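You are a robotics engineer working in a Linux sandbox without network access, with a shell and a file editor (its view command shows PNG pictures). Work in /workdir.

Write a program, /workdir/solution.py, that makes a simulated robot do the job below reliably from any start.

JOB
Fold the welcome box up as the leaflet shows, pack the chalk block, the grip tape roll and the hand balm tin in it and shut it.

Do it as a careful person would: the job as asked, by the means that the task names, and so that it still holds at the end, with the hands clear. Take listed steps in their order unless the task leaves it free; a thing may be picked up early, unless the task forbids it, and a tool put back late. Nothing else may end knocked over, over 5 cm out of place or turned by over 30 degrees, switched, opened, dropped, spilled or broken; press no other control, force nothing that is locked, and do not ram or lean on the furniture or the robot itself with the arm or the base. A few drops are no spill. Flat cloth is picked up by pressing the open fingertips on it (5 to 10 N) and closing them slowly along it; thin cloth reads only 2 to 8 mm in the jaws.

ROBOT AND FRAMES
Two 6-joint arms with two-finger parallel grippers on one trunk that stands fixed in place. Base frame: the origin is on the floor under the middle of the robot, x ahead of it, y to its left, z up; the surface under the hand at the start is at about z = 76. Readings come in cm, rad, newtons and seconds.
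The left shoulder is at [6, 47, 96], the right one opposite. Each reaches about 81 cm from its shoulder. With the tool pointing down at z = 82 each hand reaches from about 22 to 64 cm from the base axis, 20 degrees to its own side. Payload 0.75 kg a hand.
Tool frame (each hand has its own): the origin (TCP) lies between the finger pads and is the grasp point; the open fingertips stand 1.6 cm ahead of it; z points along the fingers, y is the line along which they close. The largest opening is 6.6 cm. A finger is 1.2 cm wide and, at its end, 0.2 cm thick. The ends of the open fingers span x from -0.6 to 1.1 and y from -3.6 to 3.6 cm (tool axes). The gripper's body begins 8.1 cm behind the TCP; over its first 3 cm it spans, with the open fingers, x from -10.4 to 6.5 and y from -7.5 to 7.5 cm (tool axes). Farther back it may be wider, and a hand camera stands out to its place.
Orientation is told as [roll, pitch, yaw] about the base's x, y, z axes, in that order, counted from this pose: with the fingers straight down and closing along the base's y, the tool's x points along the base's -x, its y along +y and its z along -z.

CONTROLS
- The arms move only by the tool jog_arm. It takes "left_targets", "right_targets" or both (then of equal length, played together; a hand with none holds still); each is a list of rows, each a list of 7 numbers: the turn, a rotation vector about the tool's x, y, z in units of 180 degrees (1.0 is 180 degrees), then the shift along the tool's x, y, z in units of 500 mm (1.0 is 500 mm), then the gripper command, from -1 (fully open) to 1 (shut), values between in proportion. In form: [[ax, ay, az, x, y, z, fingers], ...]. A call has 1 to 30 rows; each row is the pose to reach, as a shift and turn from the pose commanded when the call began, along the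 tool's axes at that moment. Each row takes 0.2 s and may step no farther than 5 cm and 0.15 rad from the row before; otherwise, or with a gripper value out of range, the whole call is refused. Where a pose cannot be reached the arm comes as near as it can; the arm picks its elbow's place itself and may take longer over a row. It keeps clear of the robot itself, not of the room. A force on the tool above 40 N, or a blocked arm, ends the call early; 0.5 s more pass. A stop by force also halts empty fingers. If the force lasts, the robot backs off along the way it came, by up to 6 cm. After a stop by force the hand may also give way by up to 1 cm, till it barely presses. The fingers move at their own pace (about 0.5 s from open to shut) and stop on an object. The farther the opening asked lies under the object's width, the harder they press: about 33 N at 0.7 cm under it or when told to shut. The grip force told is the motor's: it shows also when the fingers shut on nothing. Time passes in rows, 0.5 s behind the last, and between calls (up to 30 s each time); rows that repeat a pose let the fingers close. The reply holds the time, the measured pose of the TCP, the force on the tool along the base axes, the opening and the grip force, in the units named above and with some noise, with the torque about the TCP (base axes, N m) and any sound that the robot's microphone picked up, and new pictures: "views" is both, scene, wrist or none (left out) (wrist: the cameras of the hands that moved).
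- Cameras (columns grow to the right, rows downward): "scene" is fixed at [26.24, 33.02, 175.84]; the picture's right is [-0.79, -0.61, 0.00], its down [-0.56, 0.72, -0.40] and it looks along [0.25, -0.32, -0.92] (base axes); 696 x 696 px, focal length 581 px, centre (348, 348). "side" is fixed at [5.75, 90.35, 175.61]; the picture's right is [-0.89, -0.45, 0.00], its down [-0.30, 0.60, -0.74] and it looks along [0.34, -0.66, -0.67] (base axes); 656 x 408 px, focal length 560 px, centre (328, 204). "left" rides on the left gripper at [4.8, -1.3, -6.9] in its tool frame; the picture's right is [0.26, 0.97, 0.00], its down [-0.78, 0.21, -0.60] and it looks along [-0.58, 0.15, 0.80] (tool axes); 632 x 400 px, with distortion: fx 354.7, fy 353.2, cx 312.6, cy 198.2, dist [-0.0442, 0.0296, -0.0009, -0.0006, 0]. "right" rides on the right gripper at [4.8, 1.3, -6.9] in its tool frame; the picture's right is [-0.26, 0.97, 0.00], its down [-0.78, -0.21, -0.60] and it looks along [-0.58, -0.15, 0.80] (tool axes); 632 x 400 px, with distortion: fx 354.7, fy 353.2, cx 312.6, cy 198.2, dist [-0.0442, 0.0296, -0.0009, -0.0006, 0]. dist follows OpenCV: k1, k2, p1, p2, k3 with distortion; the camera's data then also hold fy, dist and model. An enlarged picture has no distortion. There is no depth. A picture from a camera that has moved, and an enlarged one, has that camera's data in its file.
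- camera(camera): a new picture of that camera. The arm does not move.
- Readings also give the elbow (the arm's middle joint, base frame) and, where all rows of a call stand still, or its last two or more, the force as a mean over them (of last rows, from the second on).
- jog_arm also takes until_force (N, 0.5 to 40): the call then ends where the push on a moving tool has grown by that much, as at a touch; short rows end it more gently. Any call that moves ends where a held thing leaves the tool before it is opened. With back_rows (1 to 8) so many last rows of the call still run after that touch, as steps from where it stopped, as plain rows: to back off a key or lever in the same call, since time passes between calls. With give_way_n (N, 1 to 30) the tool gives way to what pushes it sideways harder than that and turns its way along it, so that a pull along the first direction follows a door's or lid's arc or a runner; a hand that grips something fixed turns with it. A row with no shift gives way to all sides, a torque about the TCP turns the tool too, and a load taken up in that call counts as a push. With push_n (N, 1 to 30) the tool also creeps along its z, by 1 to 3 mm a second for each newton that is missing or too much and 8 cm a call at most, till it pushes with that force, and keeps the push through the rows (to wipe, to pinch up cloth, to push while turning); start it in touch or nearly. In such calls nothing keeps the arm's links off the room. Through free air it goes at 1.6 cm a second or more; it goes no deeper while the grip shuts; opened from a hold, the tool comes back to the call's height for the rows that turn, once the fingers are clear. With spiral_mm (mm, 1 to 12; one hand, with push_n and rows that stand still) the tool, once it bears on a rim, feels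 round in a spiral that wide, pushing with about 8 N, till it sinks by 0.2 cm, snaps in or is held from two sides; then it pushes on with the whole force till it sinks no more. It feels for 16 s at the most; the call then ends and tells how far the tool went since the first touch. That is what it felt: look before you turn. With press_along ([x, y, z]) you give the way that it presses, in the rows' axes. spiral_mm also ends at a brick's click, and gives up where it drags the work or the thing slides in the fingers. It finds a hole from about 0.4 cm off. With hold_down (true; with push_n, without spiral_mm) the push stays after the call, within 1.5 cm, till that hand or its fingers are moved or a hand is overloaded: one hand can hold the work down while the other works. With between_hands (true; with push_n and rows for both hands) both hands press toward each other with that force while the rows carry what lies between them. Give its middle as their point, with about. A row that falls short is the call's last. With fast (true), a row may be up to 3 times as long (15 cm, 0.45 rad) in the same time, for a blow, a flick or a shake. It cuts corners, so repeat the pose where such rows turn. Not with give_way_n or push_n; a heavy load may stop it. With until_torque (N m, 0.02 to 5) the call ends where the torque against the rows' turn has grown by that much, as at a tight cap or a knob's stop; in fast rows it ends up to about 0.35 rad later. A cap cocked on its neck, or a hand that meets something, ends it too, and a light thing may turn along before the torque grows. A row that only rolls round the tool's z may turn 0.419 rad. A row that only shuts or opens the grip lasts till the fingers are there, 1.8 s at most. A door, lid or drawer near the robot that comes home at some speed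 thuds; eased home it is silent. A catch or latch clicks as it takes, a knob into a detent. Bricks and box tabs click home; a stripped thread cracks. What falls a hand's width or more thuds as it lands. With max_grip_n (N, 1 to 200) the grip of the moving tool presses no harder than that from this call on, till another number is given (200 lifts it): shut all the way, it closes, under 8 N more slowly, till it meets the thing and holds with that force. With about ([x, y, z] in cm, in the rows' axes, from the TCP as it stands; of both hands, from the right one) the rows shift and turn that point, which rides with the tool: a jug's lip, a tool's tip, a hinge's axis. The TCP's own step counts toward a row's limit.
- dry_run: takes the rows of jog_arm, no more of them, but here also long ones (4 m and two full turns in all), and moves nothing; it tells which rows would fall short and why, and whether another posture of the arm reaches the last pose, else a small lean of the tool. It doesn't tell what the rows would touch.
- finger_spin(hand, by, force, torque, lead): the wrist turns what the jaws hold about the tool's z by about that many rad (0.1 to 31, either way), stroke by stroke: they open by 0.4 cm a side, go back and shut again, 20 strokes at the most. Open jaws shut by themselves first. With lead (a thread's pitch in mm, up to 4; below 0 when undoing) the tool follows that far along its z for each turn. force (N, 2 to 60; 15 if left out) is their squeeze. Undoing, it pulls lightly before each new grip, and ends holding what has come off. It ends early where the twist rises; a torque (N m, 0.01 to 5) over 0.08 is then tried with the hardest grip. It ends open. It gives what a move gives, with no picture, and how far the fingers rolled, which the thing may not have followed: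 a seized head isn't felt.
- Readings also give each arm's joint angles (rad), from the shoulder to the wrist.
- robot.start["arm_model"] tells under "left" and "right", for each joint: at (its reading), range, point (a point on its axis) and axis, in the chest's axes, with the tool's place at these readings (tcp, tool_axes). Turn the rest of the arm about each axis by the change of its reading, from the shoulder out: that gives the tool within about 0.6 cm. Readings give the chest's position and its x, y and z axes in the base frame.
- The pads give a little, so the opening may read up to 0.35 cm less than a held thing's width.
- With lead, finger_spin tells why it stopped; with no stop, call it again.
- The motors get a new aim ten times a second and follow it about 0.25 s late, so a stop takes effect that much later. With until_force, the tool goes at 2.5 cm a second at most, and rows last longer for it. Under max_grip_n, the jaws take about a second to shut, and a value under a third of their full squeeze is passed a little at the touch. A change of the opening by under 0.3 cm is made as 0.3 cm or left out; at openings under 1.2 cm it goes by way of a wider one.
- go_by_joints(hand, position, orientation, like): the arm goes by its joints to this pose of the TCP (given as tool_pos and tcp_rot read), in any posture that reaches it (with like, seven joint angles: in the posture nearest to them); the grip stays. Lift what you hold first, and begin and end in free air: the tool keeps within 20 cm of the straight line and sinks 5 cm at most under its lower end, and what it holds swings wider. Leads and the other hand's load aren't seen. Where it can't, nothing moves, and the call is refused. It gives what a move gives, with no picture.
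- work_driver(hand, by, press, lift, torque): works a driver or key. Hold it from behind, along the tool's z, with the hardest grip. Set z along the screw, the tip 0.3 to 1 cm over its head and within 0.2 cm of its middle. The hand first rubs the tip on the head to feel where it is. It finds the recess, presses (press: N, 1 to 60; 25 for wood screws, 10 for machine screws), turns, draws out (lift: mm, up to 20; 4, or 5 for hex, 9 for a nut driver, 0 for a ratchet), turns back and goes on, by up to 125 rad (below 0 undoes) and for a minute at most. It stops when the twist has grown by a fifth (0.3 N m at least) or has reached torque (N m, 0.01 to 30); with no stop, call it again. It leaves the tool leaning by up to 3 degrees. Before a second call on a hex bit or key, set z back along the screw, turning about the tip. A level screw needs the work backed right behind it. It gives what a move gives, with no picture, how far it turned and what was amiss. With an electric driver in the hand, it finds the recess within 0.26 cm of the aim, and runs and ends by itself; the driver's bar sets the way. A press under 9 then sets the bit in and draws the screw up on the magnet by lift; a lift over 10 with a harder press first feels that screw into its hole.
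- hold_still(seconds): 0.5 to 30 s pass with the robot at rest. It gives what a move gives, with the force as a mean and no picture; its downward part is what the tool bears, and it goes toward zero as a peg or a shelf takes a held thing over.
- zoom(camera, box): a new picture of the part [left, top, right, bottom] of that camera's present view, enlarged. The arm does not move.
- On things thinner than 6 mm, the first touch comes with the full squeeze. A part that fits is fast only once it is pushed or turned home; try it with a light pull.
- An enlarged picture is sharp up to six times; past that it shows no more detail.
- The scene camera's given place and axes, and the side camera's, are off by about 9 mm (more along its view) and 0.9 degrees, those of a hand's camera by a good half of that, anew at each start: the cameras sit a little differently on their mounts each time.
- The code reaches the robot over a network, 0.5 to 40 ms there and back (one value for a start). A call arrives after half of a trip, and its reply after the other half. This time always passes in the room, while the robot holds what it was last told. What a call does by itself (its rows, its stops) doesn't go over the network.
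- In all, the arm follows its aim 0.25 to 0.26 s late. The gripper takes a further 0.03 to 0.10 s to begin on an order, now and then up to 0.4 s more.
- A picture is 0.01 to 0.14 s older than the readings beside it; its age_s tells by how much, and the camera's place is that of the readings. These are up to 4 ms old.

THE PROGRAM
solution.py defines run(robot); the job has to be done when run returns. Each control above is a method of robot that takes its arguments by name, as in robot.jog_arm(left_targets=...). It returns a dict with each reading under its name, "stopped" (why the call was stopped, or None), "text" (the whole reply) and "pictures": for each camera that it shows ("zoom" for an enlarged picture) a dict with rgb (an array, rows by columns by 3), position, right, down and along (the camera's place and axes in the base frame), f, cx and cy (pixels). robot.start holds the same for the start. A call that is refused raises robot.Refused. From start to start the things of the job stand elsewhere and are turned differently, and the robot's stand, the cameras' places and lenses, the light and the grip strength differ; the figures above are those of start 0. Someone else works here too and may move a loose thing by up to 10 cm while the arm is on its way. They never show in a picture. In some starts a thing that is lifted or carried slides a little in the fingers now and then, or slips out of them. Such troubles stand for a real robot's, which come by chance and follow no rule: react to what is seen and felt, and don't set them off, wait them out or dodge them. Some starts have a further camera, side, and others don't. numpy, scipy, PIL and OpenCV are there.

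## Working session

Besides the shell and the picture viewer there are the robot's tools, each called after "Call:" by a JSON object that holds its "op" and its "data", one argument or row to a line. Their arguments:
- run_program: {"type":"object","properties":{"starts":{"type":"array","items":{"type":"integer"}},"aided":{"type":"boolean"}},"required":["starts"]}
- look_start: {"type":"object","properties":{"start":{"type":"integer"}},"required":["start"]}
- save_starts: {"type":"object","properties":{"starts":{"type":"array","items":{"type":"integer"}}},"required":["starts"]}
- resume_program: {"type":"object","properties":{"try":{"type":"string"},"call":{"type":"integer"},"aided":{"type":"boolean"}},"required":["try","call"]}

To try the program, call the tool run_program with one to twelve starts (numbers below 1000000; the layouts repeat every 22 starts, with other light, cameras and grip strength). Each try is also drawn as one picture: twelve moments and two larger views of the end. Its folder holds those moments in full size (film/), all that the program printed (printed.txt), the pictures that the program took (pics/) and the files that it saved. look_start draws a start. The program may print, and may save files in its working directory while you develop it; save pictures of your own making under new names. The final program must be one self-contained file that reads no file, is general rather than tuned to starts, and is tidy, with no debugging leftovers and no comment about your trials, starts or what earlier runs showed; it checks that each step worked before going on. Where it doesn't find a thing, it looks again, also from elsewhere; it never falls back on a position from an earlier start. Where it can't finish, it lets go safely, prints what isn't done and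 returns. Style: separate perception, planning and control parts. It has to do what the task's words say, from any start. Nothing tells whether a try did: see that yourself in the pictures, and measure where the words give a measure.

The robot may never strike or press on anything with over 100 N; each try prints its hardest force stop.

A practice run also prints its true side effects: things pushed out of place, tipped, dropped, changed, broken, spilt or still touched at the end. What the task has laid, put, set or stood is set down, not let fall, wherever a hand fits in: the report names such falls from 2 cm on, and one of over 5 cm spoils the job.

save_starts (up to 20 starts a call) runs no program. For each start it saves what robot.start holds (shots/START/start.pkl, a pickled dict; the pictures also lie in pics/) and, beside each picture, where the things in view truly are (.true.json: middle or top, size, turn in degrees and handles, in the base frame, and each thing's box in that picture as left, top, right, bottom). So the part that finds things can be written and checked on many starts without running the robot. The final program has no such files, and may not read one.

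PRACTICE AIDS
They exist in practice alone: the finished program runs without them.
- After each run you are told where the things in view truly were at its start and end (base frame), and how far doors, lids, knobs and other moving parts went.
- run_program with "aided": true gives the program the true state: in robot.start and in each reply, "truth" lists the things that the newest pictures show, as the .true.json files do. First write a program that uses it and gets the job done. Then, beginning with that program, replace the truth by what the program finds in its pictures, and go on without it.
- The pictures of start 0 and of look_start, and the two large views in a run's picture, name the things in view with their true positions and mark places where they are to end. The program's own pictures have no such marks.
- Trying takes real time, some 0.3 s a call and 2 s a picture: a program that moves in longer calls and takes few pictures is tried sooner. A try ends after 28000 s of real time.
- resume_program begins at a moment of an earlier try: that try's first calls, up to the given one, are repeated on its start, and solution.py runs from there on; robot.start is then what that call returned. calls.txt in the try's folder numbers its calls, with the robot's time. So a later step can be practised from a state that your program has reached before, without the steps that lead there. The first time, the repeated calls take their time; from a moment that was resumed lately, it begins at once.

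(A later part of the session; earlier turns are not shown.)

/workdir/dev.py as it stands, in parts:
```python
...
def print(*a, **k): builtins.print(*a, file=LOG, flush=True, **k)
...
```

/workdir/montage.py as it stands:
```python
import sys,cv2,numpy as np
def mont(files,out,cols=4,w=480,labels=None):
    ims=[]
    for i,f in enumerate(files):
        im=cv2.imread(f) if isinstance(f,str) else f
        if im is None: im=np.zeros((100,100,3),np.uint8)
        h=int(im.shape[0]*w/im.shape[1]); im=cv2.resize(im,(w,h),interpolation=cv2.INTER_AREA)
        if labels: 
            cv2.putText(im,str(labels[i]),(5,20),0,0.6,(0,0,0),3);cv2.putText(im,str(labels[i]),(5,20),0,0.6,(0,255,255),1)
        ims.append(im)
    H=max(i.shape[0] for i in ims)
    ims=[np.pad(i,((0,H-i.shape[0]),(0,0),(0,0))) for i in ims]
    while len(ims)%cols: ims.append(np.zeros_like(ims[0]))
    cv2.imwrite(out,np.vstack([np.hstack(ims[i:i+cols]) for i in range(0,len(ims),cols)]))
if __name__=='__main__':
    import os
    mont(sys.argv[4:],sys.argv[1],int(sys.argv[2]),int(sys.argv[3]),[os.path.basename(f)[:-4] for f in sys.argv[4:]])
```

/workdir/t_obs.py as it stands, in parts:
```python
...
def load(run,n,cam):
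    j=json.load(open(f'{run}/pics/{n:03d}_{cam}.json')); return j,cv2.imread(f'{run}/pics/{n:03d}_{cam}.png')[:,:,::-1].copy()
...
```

```bash
cd /workdir && cat c_plan.py d_hand.py
```

```text
# ----------------------------------------------------------------------------------------------
# Planning
# ----------------------------------------------------------------------------------------------

class Step:
    """A pose of the fingertips, with the opening asked for and the force that they are to push with."""

    def __init__(self, tip, axes, opening=None, force=(0.0, 0.0, 0.0)):
        self.tip, self.axes, self.opening, self.force = np.array(tip, float), axes, opening, np.array(force, float)

    def shifted(self, shift, opening=None):
        return Step(self.tip + shift, self.axes, self.opening if opening is None else opening)

    def turned(self, pivot, axis, degrees):
        rotation = about(axis, degrees)
        return Step(pivot + rotation @ (self.tip - pivot), rotation @ self.axes, self.opening, self.force)

    def using(self, opening=None, force=None):
        return Step(self.tip, self.axes, self.opening if opening is None else opening,
                    self.force if force is None else force)


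def ease(model, steps):
    """How far the arm stays from its limits (rad) along the steps; below 0 where it can't follow them."""
    least, q = np.inf, None
    for step in steps:
        q = model.joints(step.tip, step.axes, q)
        least = min(least, model.margin(q))
        if least < 0:
            break
    return least


def easiest(model, plans):
    """Of choices, each with its steps, the first that leaves the arm room to spare, or else the most room."""
    merits = {choice: min(ease(model, steps), 0.3) for choice, steps in plans.items()}
    best = max(merits, key=merits.get)
    if merits[best] < 0:
        raise Trouble('the %s arm cannot reach' % model.hand)
    return best


def view_from(model, target, twist, distance, lean=0.0, roll=0.0, lowest=TABLE + 9):
    """A pose from which the hand's camera sees the target past its fingers; twist 0 looks away from the shoulder."""
    outward = unit((target - model.shoulder) * [1, 1, 0])
    axes = about(UP, atan2d(outward[1], outward[0]) + twist) @ about([1, 0, 0], roll) @ about([0, 1, 0], lean) @ DOWN
    sight = axes @ model.mount[1] @ unit([0.0, -0.15, 1.0])
    tip = target - distance * sight + axes @ (TIP - model.mount[0])
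    tip = np.maximum(tip, [30, -np.inf, lowest])
    for _ in range(40):
        if ease(model, [Step(tip, axes)]) > 0.1:
            return Step(tip, axes, OPEN)
        tip = tip - unit((tip - model.shoulder) * [1, 1, 0])
    return None


def slide_route(clutter, box, goal, shoulder):
    """Places of the box on a way to about the goal, on which it keeps off the clutter as well as it can."""
    def apart(point):
        return np.square(TableMap.PLACES - point[:2]).sum(2)

    yaws = box.yaw + wrap(goal.yaw - box.yaw) * np.clip(np.linspace(-0.2, 1.1, 16), 0, 1)
    costs, too_far = [1e4 * apart(box.origin)], 20 * np.maximum(np.sqrt(apart(shoulder)) - 53, 0) ** 2
    for yaw in yaws:
        shape = cv2.blur(TableMap.stamp(box.moved(0, 0, yaw)).astype('f4'), (7, 7))
        reached = costs[-1]
        for axis in (0, 1):
            reached = np.min([np.roll(reached, step, axis) + 0.5 * step ** 2 for step in range(-8, 9)], 0)
        costs.append(reached + too_far + 0.5 * cv2.filter2D(clutter, -1, shape, borderType=cv2.BORDER_REPLICATE))
    route, pull = [goal], 40.0
    for cost, yaw in zip(costs[::-1], yaws[::-1]):
        cell = np.unravel_index((cost + pull * apart(route[-1].origin)).argmin(), cost.shape)
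        route.append(box.moved(*TableMap.PLACES[cell], yaw))
        pull = 0.5 / TableMap.CELL ** 2
    return route[:0:-1]


class Jaws:
    """Poses of jaws that close across a crease; the hand faces either way along it and may lean that way."""

    def __init__(self, box, name, facing, lean=0.0, along=0.0):
        pivot, self.axis, self.out = box.crease(name)
        self.pivot, self.rise = pivot + along * self.axis, np.cross(self.axis, self.out)
        self.facing, self.lean = facing, lean

    def towards(self, angle):
        """The way that the flap points when it is bent by this angle."""
        return self.out * cosd(angle) + self.rise * sind(angle)

    def middle(self, out, up, angle, opening, force=(0, 0, 0)):
        """The jaws, parallel to a flap at this angle, with the middle between the tips here."""
        tip = self.pivot + out * self.out + up * self.rise + 0.57 * abs(sind(self.lean)) * self.towards(angle)
        axes = axes_from(-self.towards(angle), self.facing * self.axis) @ about([0, 1, 0], self.lean)
        return Step(tip, axes, opening, force)

    def inner(self, out, up, angle, gap, opening=None, force=(0, 0, 0)):
        """The same with the inner fingertip here and the outer one a gap away."""
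        step = self.middle(out, up, angle, gap if opening is None else opening, force)
        step.tip += gap / 2 * self.towards(angle - 90)
        return step


LEVEL = 90 - atan2d(CARD, OPEN)
STEEPEST, FIRM, LIGHT = 43.0, 15.0, 8.0


def overbend(rest):
    """How far a crease has to be bent to stay at this angle."""
    return rest / 0.58 + 11


def pinch(jaws, width, start=0.0, top=57.0):
    """The jaws squeeze a flat flap between its edge and the card behind the crease, and roll over the inner tip.
    Returns the steps down to the card, and the steps of the stroke by the flap's angle."""
    behind, deep, low = OPEN - 0.15 - width * cosd(start), width * sind(start), CARD / 2
    push, inner, stroke = -FIRM * (UP + 0.25 * jaws.out), -behind - 0.45, {}
    for angle in np.arange(start, top + 1, 3.0):
        out, up = behind + width * cosd(angle), width * sind(angle)
        gap = math.sqrt(out ** 2 + up ** 2 - deep ** 2)
        roll = atan2d(up, out) - atan2d(deep, gap)
        stroke[angle] = jaws.inner(inner - 0.01 * (angle - start), low + 0.2 * sind(roll), LEVEL + 0.3 + roll, gap, 0, push)
    return [jaws.inner(inner + 0.8, low + 1.5, LEVEL - 1.5, OPEN), jaws.inner(inner + 0.7, low + 0.2, LEVEL - 1.5, OPEN),
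            jaws.inner(inner, low + 0.17, LEVEL - 1.5, OPEN), jaws.inner(inner, low, LEVEL - 0.5, OPEN, force=push / 2),
            jaws.inner(inner, low, LEVEL, OPEN, force=push)], stroke


def sweep(jaws, width, start, top):
    """The inner tip stays on the card behind the crease while the outer finger bends a raised flap on.
    Returns the steps down to the card, and the steps of the stroke by the flap's angle."""
    def edge(angle):
        return (width * cosd(angle) + CARD / 2 * sind(angle), width * sind(angle) - CARD / 2 * (1 + cosd(angle)))

    out, up = edge(start)
    deep, stroke = min(0.45 * width, up), {}
    anchor = min(math.sqrt((OPEN - 0.45) ** 2 + deep ** 2 - up ** 2) - out, width + 0.3)
    for angle in np.linspace(start, top, math.ceil((top - start) / 4) + 1):
        out, up = np.add(edge(angle), (anchor, 0))
        rolling = atan2d(up, out) - math.degrees(math.asin(min(deep / math.hypot(out, up), 1)))
        if rolling + 90 < angle or math.hypot(out, up) < deep:
            rolling = atan2d(up - deep * sind(angle), out - deep * cosd(angle))
        roll = min(rolling, STEEPEST)
        gap = room = out * cosd(roll) + up * sind(roll)
        if roll + 90 < angle:
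            gap = (CARD / 2 * (1 + cosd(angle)) + anchor * sind(angle)) / sind(angle - roll)
        if gap < 1.3 or room < 0.25 or (rolling > STEEPEST and angle - roll < 62):
            break
        wedged = np.clip((70 - angle + roll) / 30, 0, 1)
        press = LIGHT + (FIRM - LIGHT) * max(wedged, max(-cosd(angle), 0) ** 2)
        stroke[angle] = jaws.inner(-anchor, CARD / 2 + 0.2 * sind(roll), 90 + roll, gap, gap - 0.5 * wedged, -press * UP)
        if len(stroke) == 1:
            down = jaws.inner(-anchor, CARD / 2, 90 + roll, OPEN, force=-press * UP)
    return [down.shifted(-(width + 1) * down.axes[:, 2]), down.shifted(0.3 * UP), down], stroke


def towing(route, name, facing):
    """The jaws shut on an upright wall and take the box along the route."""
    held = [Jaws(box, name, facing).middle(0, 1.2, 90, 0) for box in route]
    return [held[0].shifted(5 * UP, 4.0), held[0].using(4.0)], held, [held[-1].using(3.0), held[-1].shifted(5 * UP, 3.0)]


def ear_sweep(box, name, facing, start, top):
    """One tip stays on the base beside the side wall while the other finger carries an ear round towards it.
    Returns the steps down to the card, and the steps of the stroke by the ear's angle."""
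    pivot, axis, out = box.crease(name)
    hinge = pivot + 1.9 * axis * np.sign(axis[2])
    inward = unit(np.cross(axis, out) * [1, 1, 0])
    anchor, lean, half_width = np.array([-4.2, 2.1]), 6.0, 1.2

    def pose(finger, force):
        way = unit(finger - anchor)
        across, gap = way[0] * out + way[1] * inward, norm(finger - anchor) + 4.1 * sind(lean)
        closing = across * cosd(lean) + UP * sind(lean)
        tip = (hinge + anchor[0] * out + anchor[1] * inward) * [1, 1, 0] + (TABLE + CARD) * UP + gap / 2 * closing
        return Step(tip, axes_from(across * sind(lean) - UP * cosd(lean), facing * np.cross(UP, across)), gap, force)

    def finger_at(angle, clear):
        along, normal = np.array([cosd(angle), sind(angle)]), np.array([sind(angle), -cosd(angle)])
        for radius in np.arange(3.4, 0.5, -0.05):
            finger = radius * along
            for _ in range(3):
                finger = radius * along + (CARD / 2 + clear + half_width * abs(unit(finger - anchor) @ along)) * normal
            if norm(finger - anchor) < OPEN - 0.45:
                break
        return finger

    down = pose(finger_at(start, 0.6), (0, 0, 0))
    stroke = {angle: pose(finger_at(angle, 0), -LIGHT * UP) for angle in np.linspace(start, top, math.ceil((top - start) / 5) + 1)}
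    stroke = {angle: step for angle, step in stroke.items() if step.opening > 1.3}
    return [down.shifted(-5.5 * down.axes[:, 2]), down.shifted(0.3 * UP), down.using(force=-LIGHT * UP)], stroke

# ----------------------------------------------------------------------------------------------
# Control: moving one arm
# ----------------------------------------------------------------------------------------------

class Hand:
    """Moves the fingertips along steps, leading each joint by its sag, its dead band and its load."""

    def __init__(self, robot, name):
        self.robot, self.name, self.reply = robot, name, robot.start
        self.model = ArmModel(name, robot.start)
        self.q = self.model.read_joints(self.reply)
        self.aim, self.band, self.force, self.opening = None, np.zeros(6), np.zeros(3), OPEN

    @property
    def gap(self):
        return self.reply[self.name + '_grip_width']

    @property
    def squeeze(self):
        return self.reply[self.name + '_gripper_force']

    @property
    def meant(self):
        return Step(*self.model.tip(self.q), self.opening, self.force)

    @property
    def actual(self):
        return Step(*self.model.tip(self.model.read_joints(self.reply)), self.opening)

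    @property
    def lag(self):
        return self.actual.tip - self.meant.tip

    def adopt(self, aim):
        """The robot now aims at this pose, and is where its readings say."""
        self.aim, self.q, self.force = aim, self.model.read_joints(self.reply), np.zeros(3)
        sag, band = self.model.slack(self.q)
        aimed = self.model.nominal_joints(*aim, near=self.q)
        self.band = np.zeros(6) if aimed is None else np.clip((aimed - self.q - sag) / band, -1, 1)

    def place_by_joints(self, tcp, axes):
        """Goes to a pose as the readings tell it, which also settles where the robot aims."""
        orientation = Rotation.from_matrix(axes @ DOWN).as_euler('xyz')
        self.reply = self.robot.go_by_joints(hand=self.name, position=tcp.tolist(), orientation=orientation.tolist())
        self.adopt((tcp, axes))

    def rows(self, steps, pace):
        """For each row: the pose to aim at, the opening, and the joints, dead bands and force that go with it."""
        model, rows = self.model, []
        last, q, band, force = self.meant, self.q, self.band, self.force
        for step in steps:
            twist = turn_vector(last.axes.T @ step.axes)
            count = math.ceil(max(norm(step.tip - last.tip) / pace, norm(twist) / min(0.11, 0.02 + pace / 10),
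                                  norm(step.force - last.force) / 6, 1e-3))
            opening = last.opening if step.opening is None else step.opening
            for share in np.arange(1, count + 1) / count:
                new = model.joints(last.tip + share * (step.tip - last.tip), last.axes @ turn(share * twist), q)
                if new is None:
                    raise Trouble('the %s arm cannot reach' % self.name)
                push = last.force + share * (step.force - last.force)
                sag, width = model.slack(new)
                lead = model.wind_up(new, push)
                swung = np.clip(band + (new - q + 0.1 * (lead - model.wind_up(new, force))) / 4e-4, -1, 1)
                if np.abs((swung - band) * width).max() > 0.012:
                    aim = q + model.slack(q)[0] + width * swung + model.wind_up(q, force)
                    rows.append((model.nominal(aim), rows[-1][1] if rows else self.opening, q, swung, force))
                q, band, force = new, swung, push
                rows.append((model.nominal(q + sag + width * band + lead), opening, q, band, force))
            last = step.using(opening)
        return rows

    def follow(self, steps, pace=1.0, wait=0, **options):
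        """Plays the steps, about so many cm a row, then waits so many rows; tells whether nothing stopped them."""
        rows = self.rows(steps, pace)
        rows += rows[-1:] * wait
        for first in range(0, len(rows), 30):
            batch, (tcp, axes) = rows[first:first + 30], self.aim
            targets = [[*(turn_vector(axes.T @ to_axes) / np.pi).tolist(), *((to - tcp) @ axes / 50).tolist(),
                        float(np.clip(1 - 2 * opening / OPEN, -1, 1))] for (to, to_axes), opening, *_ in batch]
            self.reply = self.robot.jog_arm(**{self.name + '_targets': targets}, views='none', **options)
            self.aim, self.opening, self.q, self.band, self.force = batch[-1]
            if self.reply['stopped']:
                self.opening = self.opening if self.squeeze > 10 else self.gap
                self.adopt(self.model.read_pose(self.reply))
                return False
        return True

    def grip(self, opening, wait=3, **options):
        return self.follow([self.meant.using(opening)], wait=wait, **options)

    def way_to(self, goal, height):
        """Steps up to a height, across with the wrist turning the way that its joints allow, and down to the goal."""
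        start = self.meant.using(force=np.zeros(3))
        end = self.model.joints(goal.tip, goal.axes)
        if end is None:
            raise Trouble('the %s arm cannot reach' % self.name)
        first, last = start.tip + UP * max(height - start.tip[2], 0), goal.tip + UP * max(height - goal.tip[2], 0)
        steps = [Step(first, start.axes)]
        count = math.ceil(max(np.abs(end - self.q).max() / 0.3, norm(last - first) / 10, 1))
        for share in np.arange(1, count + 1) / count:
            tip, axes = self.model.tip(self.q + share * (end - self.q))
            tip[2] = first[2] + share * (last[2] - first[2])
            steps.append(Step(tip, axes, goal.opening))
        for step in steps:
            for _ in range(20):
                if ease(self.model, [step]) < 0:
                    step.tip -= 0.5 * unit((step.tip - self.model.shoulder) * [1, 1, 0])
        return steps + [goal]

    def travel(self, goal, height=TABLE + 9, **options):
        return self.follow(self.way_to(goal, height), pace=3.5, **options)
```

Call:
{"op": "resume_program", "data": {
  "try": "runs/030_start0",
  "call": 24,
  "aided": true
}}

```text
start 0: the program ran to its end; ended at 274 s after 75 calls; force stops 1, the hardest at 40 N; side effects: none; picture: runs/034_start0/film.png
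truly, at the start (base frame, cm): welcome box middle [43.4, 12.1, 76.1], turned -54.0 degrees; chalk block middle [54.4, -19.2, 78.3], turned 165.0 degrees; welcome box inside top [43.6, 12.2, 76.3], turned -54.0 degrees; grip tape roll middle [45.9, -16.3, 78.1], turned 161.0 degrees; hand balm tin middle [37.3, -13.4, 78.1], turned 161.0 degrees; welcome box left front ear middle [29.4, 15.1, 76.1], turned to -0.0 degrees (shut 90.0, open 0.0); welcome box inner wall middle [31.9, 3.6, 76.1], turned to 0.0 degrees (shut 90.0, open 0.0); welcome box wall top middle [33.9, 5.1, 76.1], turned to 0.0 degrees (shut 90.0, open 0.0); goods board middle [45.9, -16.3, 76.4], turned 161.0 degrees; welcome box front wall middle [35.9, 6.6, 76.1], turned to -0.0 degrees (shut 90.0, open 0.0); welcome box right front ear middle [42.1, -2.3, 76.1], turned to -0.0 degrees (shut 90.0, open 0.0); welcome box left side middle [37.0, 20.8, 76.1], turned to 0.0 degrees (shut 90.0, open 0.0); table box left latch middle [58.7, -32.7, 87.9], turned to 148.0 degrees (shut 0.0, open 150.0); welcome box right side middle [49.8, 3.4, 76.1], turned to -0.0 degrees (shut 90.0, open 0.0); welcome box left back ear middle [44.5, 26.3, 76.1], turned to 0.0 degrees (shut 90.0, open 0.0); welcome box back wall middle [51.0, 17.6, 76.1], turned to -0.0 degrees (shut 90.0, open 0.0)
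truly, at the end (base frame, cm): welcome box middle [54.0, 22.3, 76.1], turned -32.0 degrees; chalk block middle [54.4, -19.2, 78.3], turned 165.0 degrees; welcome box inside top [54.0, 22.4, 76.3], turned -32.0 degrees; grip tape roll middle [45.9, -16.3, 78.1], turned 161.0 degrees; hand balm tin middle [37.3, -13.4, 78.1], turned 161.0 degrees; welcome box left side middle [46.4, 27.0, 78.3], turned to 83.0 degrees (shut 90.0, open 0.0); welcome box left front ear middle [41.3, 19.0, 78.3], turned to -0.9 degrees (shut 90.0, open 0.0); welcome box left back ear middle [51.3, 34.9, 78.3], turned to -0.9 degrees (shut 90.0, open 0.0); welcome box front wall middle [49.0, 14.4, 76.2], turned to 0.2 degrees (shut 90.0, open 0.0); welcome box wall top middle [47.7, 12.3, 76.2], turned to -0.0 degrees (shut 90.0, open 0.0); welcome box back wall middle [58.9, 30.2, 76.2], turned to 0.1 degrees (shut 90.0, open 0.0); welcome box inner wall middle [46.3, 10.2, 76.2], turned to 0.0 degrees (shut 90.0, open 0.0); welcome box left lid wing middle [55.5, 43.1, 76.2], turned to 0.4 degrees (shut 90.0, open 0.0); welcome box right side middle [63.1, 16.5, 76.2], turned to 0.5 degrees (shut 90.0, open 0.0); welcome box lid middle [63.6, 37.6, 76.2], turned to -0.1 degrees (shut 90.0, open 0.0); welcome box right front ear middle [58.0, 8.5, 76.2], turned to 0.2 degrees (shut 90.0, open 0.0)
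truly, parts that move: welcome box left front ear turns from 90 (shut) to 0 (open) degrees: -0 at the start, -8.2 to 0.3 on the way, -0.9 at the end; welcome box inner wall turns from 90 (shut) to 0 (open) degrees: 0 at the start, 0 to 0 on the way, 0 at the end; welcome box wall top turns from 90 (shut) to 0 (open) degrees: 0 at the start, 0 to 0 on the way, -0 at the end; welcome box front wall turns from 90 (shut) to 0 (open) degrees: -0 at the start, -0 to 0.7 on the way, 0.2 at the end; welcome box right front ear turns from 90 (shut) to 0 (open) degrees: -0 at the start, -0 to 0.3 on the way, 0.2 at the end; welcome box left side turns from 90 (shut) to 0 (open) degrees: 0 at the start, 0 to 140.9 on the way, 83 at the end; table box left latch turns from 0 (shut) to 150 (open) degrees: 148 at the start, 148 to 148 on the way, 148 at the end; welcome box right side turns from 90 (shut) to 0 (open) degrees: -0 at the start, -0 to 0.5 on the way, 0.5 at the end
```

```bash
cd /workdir && cat lg.sh; ls runs/034_start0; cat runs/034_start0/log.txt | cut -c1-260; cat dev.py
```

```text
#!/bin/bash
# compact log view: lg.sh run [from-pattern]
sed -n "/${2:-.}/,\$p" runs/$1/log.txt | cut -c1-${3:-200} | sed 's/, /,/g; s/  */ /g; s/\[ /[/g' | paste -sd' ' | sed 's/ \([0-9]* [lr] lag\)/\n\1/g; s/ \([0-9]* t[0-9]* see\)/\n\1/g'
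calls.txt
film
film.png
k029.jpg
k032.jpg
k038.jpg
k041.jpg
k047.jpg
k050.jpg
k056.jpg
k059.jpg
k065.jpg
k068.jpg
k070.jpg
k076.jpg
k079.jpg
k081.jpg
k087.jpg
k090.jpg
k096.jpg
k099.jpg
log.pkl
log.txt
o032.pkl
o041.pkl
o050.pkl
o059.pkl
o068.pkl
o070.pkl
o079.pkl
o081.pkl
o090.pkl
o099.pkl
pics
printed.txt
solution.py
29 note pinched [40.4, 30.8, 76.1] -50.0 0 ls=58
32 t93 see left ok [149 181] [ 43.8  28.8 -45.4] ls=19 | true [43.0, 28.9] -45.0  ls=19
38 note bent to 79 [43.0, 28.9, 76.1] -45.0 0 ls=76
41 t117 see left ok [148 165] [ 44.2  28.5 -45.1] ls=31 | true [43.4, 28.5] -45.0  ls=30
  >> 46 stopped in row 13 (left hand): the force on the tool passed its limit at 40 N (the readings are from after the stop); the commanded pose is now the measured one
47 note bent to 146 [43.5, 28.5, 76.1] -45.0 0 ls=126
50 t142 see left ok [158 161] [ 45.6  27.6 -44.2] ls=71 | true [44.8, 27.6] -44.0  ls=70
56 note bent to 158 [45.5, 27.2, 76.1] -43.0 0 ls=139 lfe=-5 lbe=-5
59 t169 see left ok [158 166] [ 47.4  26.4 -41.8] ls=77 | true [46.6, 26.4] -42.0  ls=76
65 note bent to 162 [47.4, 25.9, 76.1] -41.0 0 ls=138 lfe=-4 lbe=-4
68 t195 see left FAIL [199 295] [ 47.4  26.4 -41.8] ls=77? | true [49.3, 24.8] -38.0  ls=79
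70 t200 see left ok [153 188] [ 50.1  24.7 -38. ] ls=79 | true [49.3, 24.8] -38.0  ls=79
76 note bent to 162 [49.9, 24.4, 76.1] -37.0 0 ls=140 lfe=-6 lbe=-6
79 t222 see left FAIL [191 289] [ 50.1  24.7 -38. ] ls=79? | true [50.7, 23.9] -36.0  ls=81
81 t226 see left ok [157 190] [ 51.5  23.9 -36.2] ls=82 | true [50.7, 23.9] -36.0  ls=81
87 note bent to 166 [51.3, 23.6, 76.1] -36.0 0 ls=141 lfe=-8 lbe=-8
90 t249 see left ok [288 309] [ 53.1  23.  -34.4] ls=82 | true [52.3, 23.1] -34.0  ls=82
96 note bent to 166 [53.1, 22.7, 76.1] -33.0 0 ls=141 lfe=-8 lbe=-8
99 t274 see left ok [295 314] [ 54.7  22.1 -32.4] ls=83 | true [54.0, 22.3] -32.0  ls=83
Traceback (most recent call last):
  File "solution.py", line 1153, in run
    try: trial(job)
         ~~~~~^^^^^
  File "solution.py", line 1167, in trial
    job.fold_flap('left side',84,90); save(job,'ls')
    ~~~~~~~~~~~~~^^^^^^^^^^^^^^^^^^^
  File "solution.py", line 1047, in fold_flap
    jaws = Jaws(self.box, name, *self.stance(name, width))
                                 ~~~~~~~~~~~^^^^^^^^^^^^^
  File "solution.py", line 1015, in stance
    return easiest(self.left.model, {stance: sweep(Jaws(self.box, name, *stance), width, 26, 150)[1].values()
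  File "solution.py", line 681, in easiest
    raise Trouble('the %s arm cannot reach' % model.hand)
<run_path>.Trouble: the left arm cannot reach


# ---------------- development harness ----------------
import pickle, base64, zlib
np.set_printoptions(precision=2, suppress=True, linewidth=200)
TRUE = {'left side': 'left side', 'right side': 'right side', 'front wall': 'front', 'wall top': 'top', 'inner wall': 'inner',
        'back wall': 'back', 'lid': 'lid', 'lid flap': 'flap', 'left lid wing': 'left wing', 'right lid wing': 'right wing'}
SHORT = {n: (''.join(w[0] for w in n.split()) if ' ' in n else n) for n in FLAPS}
import builtins
LOG = open('log.txt', 'w')
def print(*a, **k): builtins.print(*a, file=LOG, flush=True, **k)
class Spy:
    def __init__(s, robot, n=0):
        s.t = 0; s.gaps = {}; s.r, s.start, s.Refused, s.n, s.last, s.log = robot, robot.start, robot.Refused, n, robot.start, []
    def __getattr__(s, k):
        f = getattr(s.r, k)
        def call(**kw):
            r = s.last = f(**kw); s.n += 1; s.t = r.get('t', s.t)
            if 'left_grip_width' in r: s.gaps = {a: b for a, b in r.items() if a not in ('pictures', 'truth', 'text')}
            for l in r['text'].split('\n'):
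                if not l.startswith(('t:', 'left_', 'right_', 'chest', 'left joints allow', 'right joints allow', 'stops so far')) and l.strip() and k not in ('camera', 'zoom'): print('  >>', s.n, l[:220])
            return r
        return call
def true_angles(r):
    return {TRUE.get(t['name'][12:], t['name'][12:]): t['now'] for t in r.get('truth', []) if 'now' in t and t['name'].startswith('welcome')}
def fmt(a): return ' '.join('%s=%.0f' % (SHORT[k], v) for k, v in a.items() if abs(v) > 1.5)
KEEP = [True]
_observe = Tracker.observe
def observe(self, view):
    self.drawing = None; camera = view.camera
    if KEEP[0]: pickle.dump((self.state, self.cover, self.strayed, self.loose, SPY.last, {h: m.__dict__ for h, m in self.models.items()}, SPY.gaps), open('o%03d.pkl' % SPY.n, 'wb'))
    ok = _observe(self, view); im = view.rgb[:, :, ::-1].copy(); r = SPY.last
    if self.drawing:
        for u, s, m in zip(*self.drawing[:3]):
            if s: cv2.circle(im, (int(u[0] + .5), int(u[1] + .5)), 1, (0, 255, 0) if m else (0, 0, 255), -1)
    cv2.imwrite('k%03d.jpg' % SPY.n, im)
    tb = [t for t in r.get('truth', []) if t['name'] == 'welcome box']
    print('%d t%.0f see %s %s %s' % (SPY.n, SPY.t, camera, 'ok' if ok else 'FAIL', np.sum(list(self.support.values()), 0)), self.state[self.POSE].round(1),
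          ' '.join('%s=%.0f%s' % (SHORT[k], v, '?' if self.doubt(k) > 3 else '') for k, v in self.box.angles.items() if abs(v) > 1.5),
          *(['| true', tb[0]['centre'][:2], tb[0]['yaw'], 'tilt%s' % tb[0]['tilt'] if tb[0]['tilt'] else ''] if tb else []), fmt(true_angles(r)))
    return ok
Tracker.observe = observe
_follow = Hand.follow
VERBOSE = [True]
def follow(self, steps, pace=1.0, wait=0, **o):
    ok = _follow(self, steps, pace, wait, **o); r = self.reply
    SPY.log.append((self.name, self.q, self.band, self.force, self.aim, self.model.read_joints(r), r[self.name + '_wrist_force'], r[self.name + '_moment']))
    if VERBOSE[0] and pace < 3: print('   %d %s lag' % (SPY.n, self.name[0]), self.lag, 'F', r[self.name + '_wrist_force'], 'w', self.gap, 'gf', self.squeeze)
    return ok
Hand.follow = follow
def note(self, what, cam='left'):
    r = SPY.camera(camera=cam); cv2.imwrite('k%03d.jpg' % SPY.n, r['pictures'][cam]['rgb'][:, :, ::-1].copy())
    tb = [t for t in r.get('truth', []) if t['name'] == 'welcome box']
    print('%d note %s' % (SPY.n, what), *([tb[0]['centre'], tb[0]['yaw'], tb[0]['tilt']] if tb else []), fmt(true_angles(r)))
Job.note = note
def overview(job, what='', rad=20):
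    c = SPY.start['pictures']['scene'] if 'scene' in SPY.start.get('pictures', {}) else job.scene0
    X = job.box.at(0, 2, 3); P = picture_pose(c); l = (X - P[0]) @ P[1]; u = l[:2] / l[2] * c['f'] + c['cx']; k = c['f'] * rad / norm(X - c['position'])
    r = SPY.zoom(camera='scene', box=[int(max(0, u[0] - k)), int(max(0, u[1] - k)), int(min(696, u[0] + k)), int(min(696, u[1] + k))])
    cv2.imwrite('k%03d.jpg' % SPY.n, r['pictures']['zoom']['rgb'][:, :, ::-1].copy())
    print('%d over %s' % (SPY.n, what), fmt(true_angles(r)))
def save(job, tag):
    keep = [(o, o.robot) for o in (job, job.left, job.right)]
    for o, _ in keep: o.robot = None
    reps = job.left.reply, job.right.reply
    for h in (job.left, job.right): h.reply = {k: v for k, v in h.reply.items() if k not in ('pictures', 'truth')}
    job.tracker.drawing = None
    def plain(o): return {k: v for k, v in o.__dict__.items() if k not in ('model', 'models', 'left', 'right', 'tracker', 'robot')}
    pickle.dump([plain(o) for o in (job, job.left, job.right, job.left.model, job.right.model, job.tracker)], open('s%03d.pkl' % SPY.n, 'wb'))
    for o, r in keep: o.robot = r
    job.left.reply, job.right.reply = reps
    print('== SAVED', SPY.n, tag)
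def begin(robot):
    global SPY
    SPY = Spy(robot, globals().get('RESUME_AT', 0))
    if 'RESUME' not in globals():
        job = Job(SPY); job.scene0 = {k: v for k, v in robot.start['pictures']['scene'].items() if k != 'rgb'}; return job
    objs = [c.__new__(c) for c in (Job, Hand, Hand, ArmModel, ArmModel, Tracker)]
    for o, d in zip(objs, pickle.loads(zlib.decompress(base64.b64decode(RESUME)))): o.__dict__.update(d)
    job, l, r, lm, rm, tr = objs
    job.left, job.right, job.tracker, l.model, r.model, tr.models = l, r, tr, lm, rm, {'left': lm, 'right': rm}
    job.robot = l.robot = r.robot = SPY
    return job
def run(robot):
    job = begin(robot)
    try: trial(job)
    except Exception:
        import traceback; print(traceback.format_exc()[-900:])
    finally: pickle.dump(SPY.log, open('log.pkl', 'wb'))
def probe(job, jaws, n, tag=''):
    hand = job.left; a, m = hand.actual, hand.meant
    r = SPY.camera(camera='left'); cv2.imwrite('k%03d.jpg' % SPY.n, r['pictures']['left']['rgb'][:, :, ::-1].copy())
    t = [t for t in r['truth'] if t['name'] == 'welcome box']; c = np.array(t[0]['centre']) if t else np.zeros(3)
    if not hasattr(jaws, 'c0'): jaws.c0 = c
    y = a.axes[:, 1] * np.sign(a.axes[:, 1] @ jaws.out); A = a.tip - y * hand.gap / 2 - jaws.pivot; B = a.tip + y * hand.gap / 2 - jaws.pivot
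    print('  %d %s A %.2f %.2f B %.2f %.2f tl %.1f w %.2f/%.2f gf %.1f Fz %.0f box %.1f' % (SPY.n, tag, A @ jaws.out, A[2] + .15, B @ jaws.out, B[2] + .15,
          np.degrees(turn_vector(a.axes @ m.axes.T) @ jaws.axis), hand.gap, hand.opening, hand.squeeze, hand.reply['left_wrist_force'][2], (c - jaws.c0) @ jaws.out), fmt(true_angles(r)))
```

View /workdir/runs/034_start0/film.png

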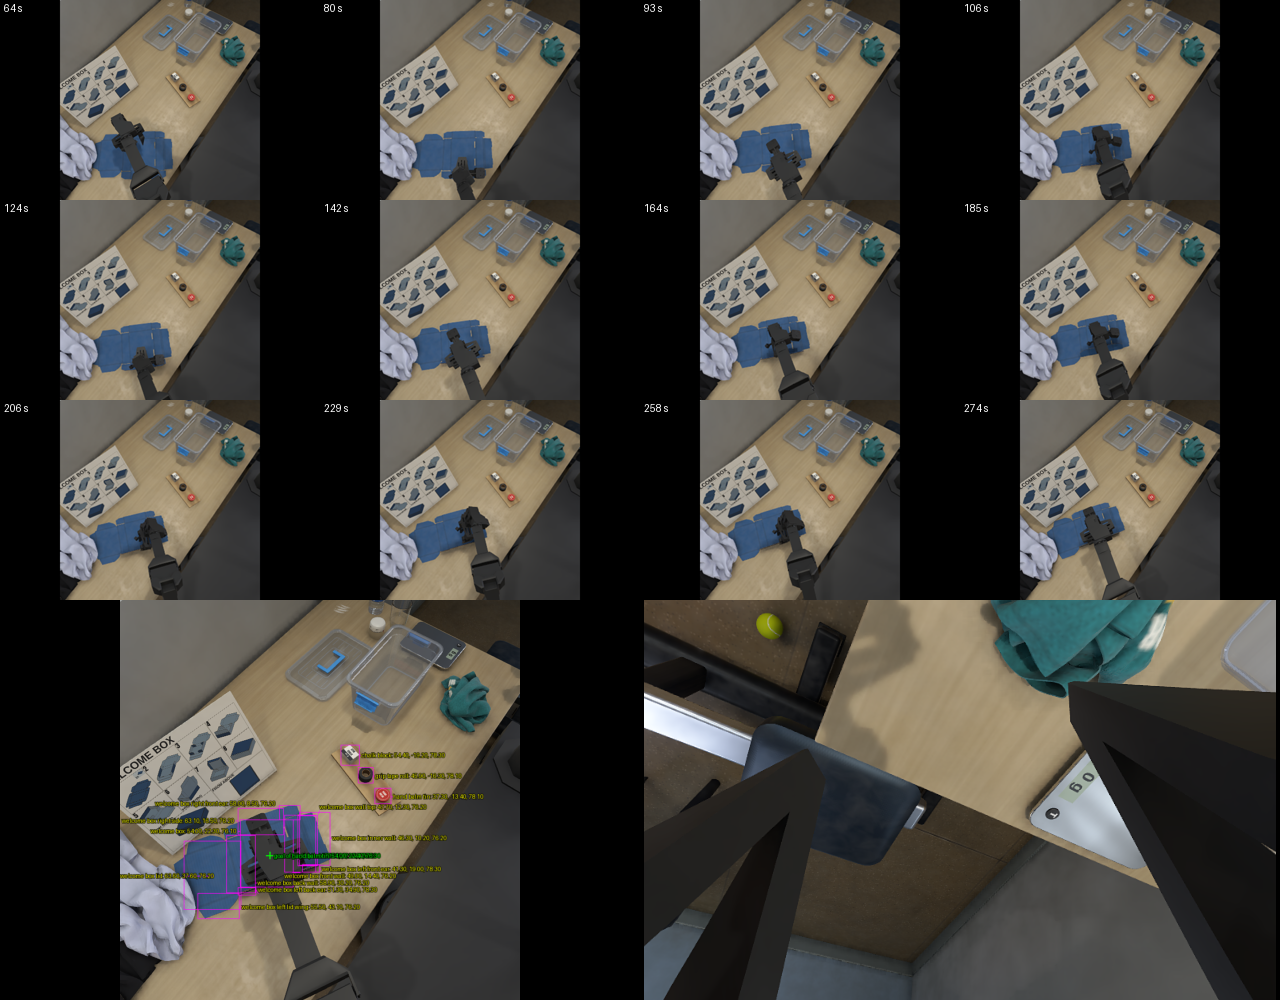

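```bash
cd /workdir && python3 montage.py /tmp/m.png 2 632 runs/034_start0/k038.jpg runs/034_start0/k047.jpg runs/034_start0/k056.jpg runs/034_start0/k096.jpg && python3 - <<'E'
import pickle,numpy as np
np.set_printoptions(precision=2,suppress=True,linewidth=200)
L=pickle.load(open('runs/034_start0/log.pkl','rb'))
for l in L[:40]: print(l[3],l[6],l[7])
E
```

```text
[0. 0. 0.] [2.4, -0.7, 5.8] [0.06, 0.3, -0.06]
[  2.36  -2.92 -15.  ] [-11.2, 8.3, 25.5] [0.58, 0.06, 0.14]
[  2.36  -2.92 -15.  ] [-11.5, 9.0, 28.8] [0.16, -0.38, 0.13]
[  2.36  -2.92 -15.  ] [-16.1, 13.4, 29.3] [-0.4, -0.29, 0.04]
[0. 0. 0.] [0.1, 0.2, -7.9] [-0.14, -0.34, -0.08]
[0. 0. 0.] [11.3, -5.4, -0.3] [0.19, 0.29, -0.04]
[0. 0. 0.] [1.5, -1.7, 5.2] [0.24, 0.32, -0.06]
[0. 0. 0.] [1.9, -0.6, 5.7] [0.17, 0.32, -0.04]
[  0.   0. -15.] [-13.4, 6.1, 26.6] [-0.49, -1.0, -0.03]
[  0.   0. -15.] [-17.8, 8.9, 30.3] [-0.29, -0.28, 0.04]
[  0.   0. -15.] [-17.3, 8.9, 31.4] [-0.29, -0.26, 0.03]
[0. 0. 0.] [0.2, 0.0, -8.7] [-0.09, -0.37, -0.05]
[0. 0. 0.] [2.8, -1.3, -7.0] [-0.06, -0.35, -0.08]
[0. 0. 0.] [2.1, -0.9, 6.2] [0.19, 0.33, -0.04]
[0. 0. 0.] [2.2, -1.4, 5.7] [0.18, 0.33, -0.04]
[  0.   0. -15.] [-14.0, 6.4, 27.0] [-0.54, -0.98, -0.02]
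[  0.    0.  -10.8] [-15.3, 8.8, 25.3] [-0.35, -0.33, 0.05]
[0. 0. 0.] [-0.1, -1.2, 5.1] [-0.24, -0.28, -0.03]
[0. 0. 0.] [-0.2, 0.3, -7.4] [-0.09, -0.37, -0.06]
[0. 0. 0.] [11.6, -5.5, -0.7] [0.24, 0.33, -0.05]
[0. 0. 0.] [1.9, -0.3, 4.1] [0.11, 0.33, 0.08]
[0. 0. 0.] [2.1, -1.9, 4.8] [0.12, 0.37, 0.07]
[  0.     0.   -12.32] [-12.8, 6.7, 14.6] [-0.22, -0.58, -0.09]
[ 0.    0.   -8.55] [-11.7, 6.4, 8.9] [-0.23, -0.31, -0.06]
[  0.     0.   -14.04] [8.3, -3.7, 11.9] [0.57, 0.5, 0.0]
[0. 0. 0.] [0.5, -0.5, -7.6] [-0.1, -0.34, -0.06]
[0. 0. 0.] [11.6, -5.9, 0.0] [0.2, 0.27, -0.06]
[0. 0. 0.] [-2.0, 1.2, 4.7] [0.07, 0.28, 0.07]
[0. 0. 0.] [2.8, -1.5, 4.7] [0.08, 0.36, 0.07]
[  0.     0.   -11.31] [-10.4, 6.6, 13.4] [-0.09, -0.16, -0.02]
[ 0.   0.  -8.5] [-13.1, 8.7, 8.8] [-0.29, -0.31, 0.01]
[  0.     0.   -14.35] [8.4, -3.0, 12.3] [0.5, 0.49, 0.08]
[0. 0. 0.] [-0.2, 0.7, -7.1] [-0.14, -0.36, -0.09]
[0. 0. 0.] [12.0, -5.8, -1.3] [0.18, 0.18, -0.06]
[0. 0. 0.] [11.9, -4.7, -0.5] [0.17, 0.32, 0.07]
[0. 0. 0.] [-3.5, 3.2, 3.1] [0.22, 0.27, 0.15]
[0. 0. 0.] [1.6, -2.6, 5.2] [0.15, 0.27, 0.18]
[  0.     0.   -10.82] [-13.1, 10.0, 11.8] [-0.33, -0.45, -0.19]
[ 0.    0.   -8.18] [-13.2, 10.6, 8.6] [-0.29, -0.32, -0.13]
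[  0.     0.   -14.35] [4.6, -4.8, 14.7] [0.51, 0.56, 0.2]
```

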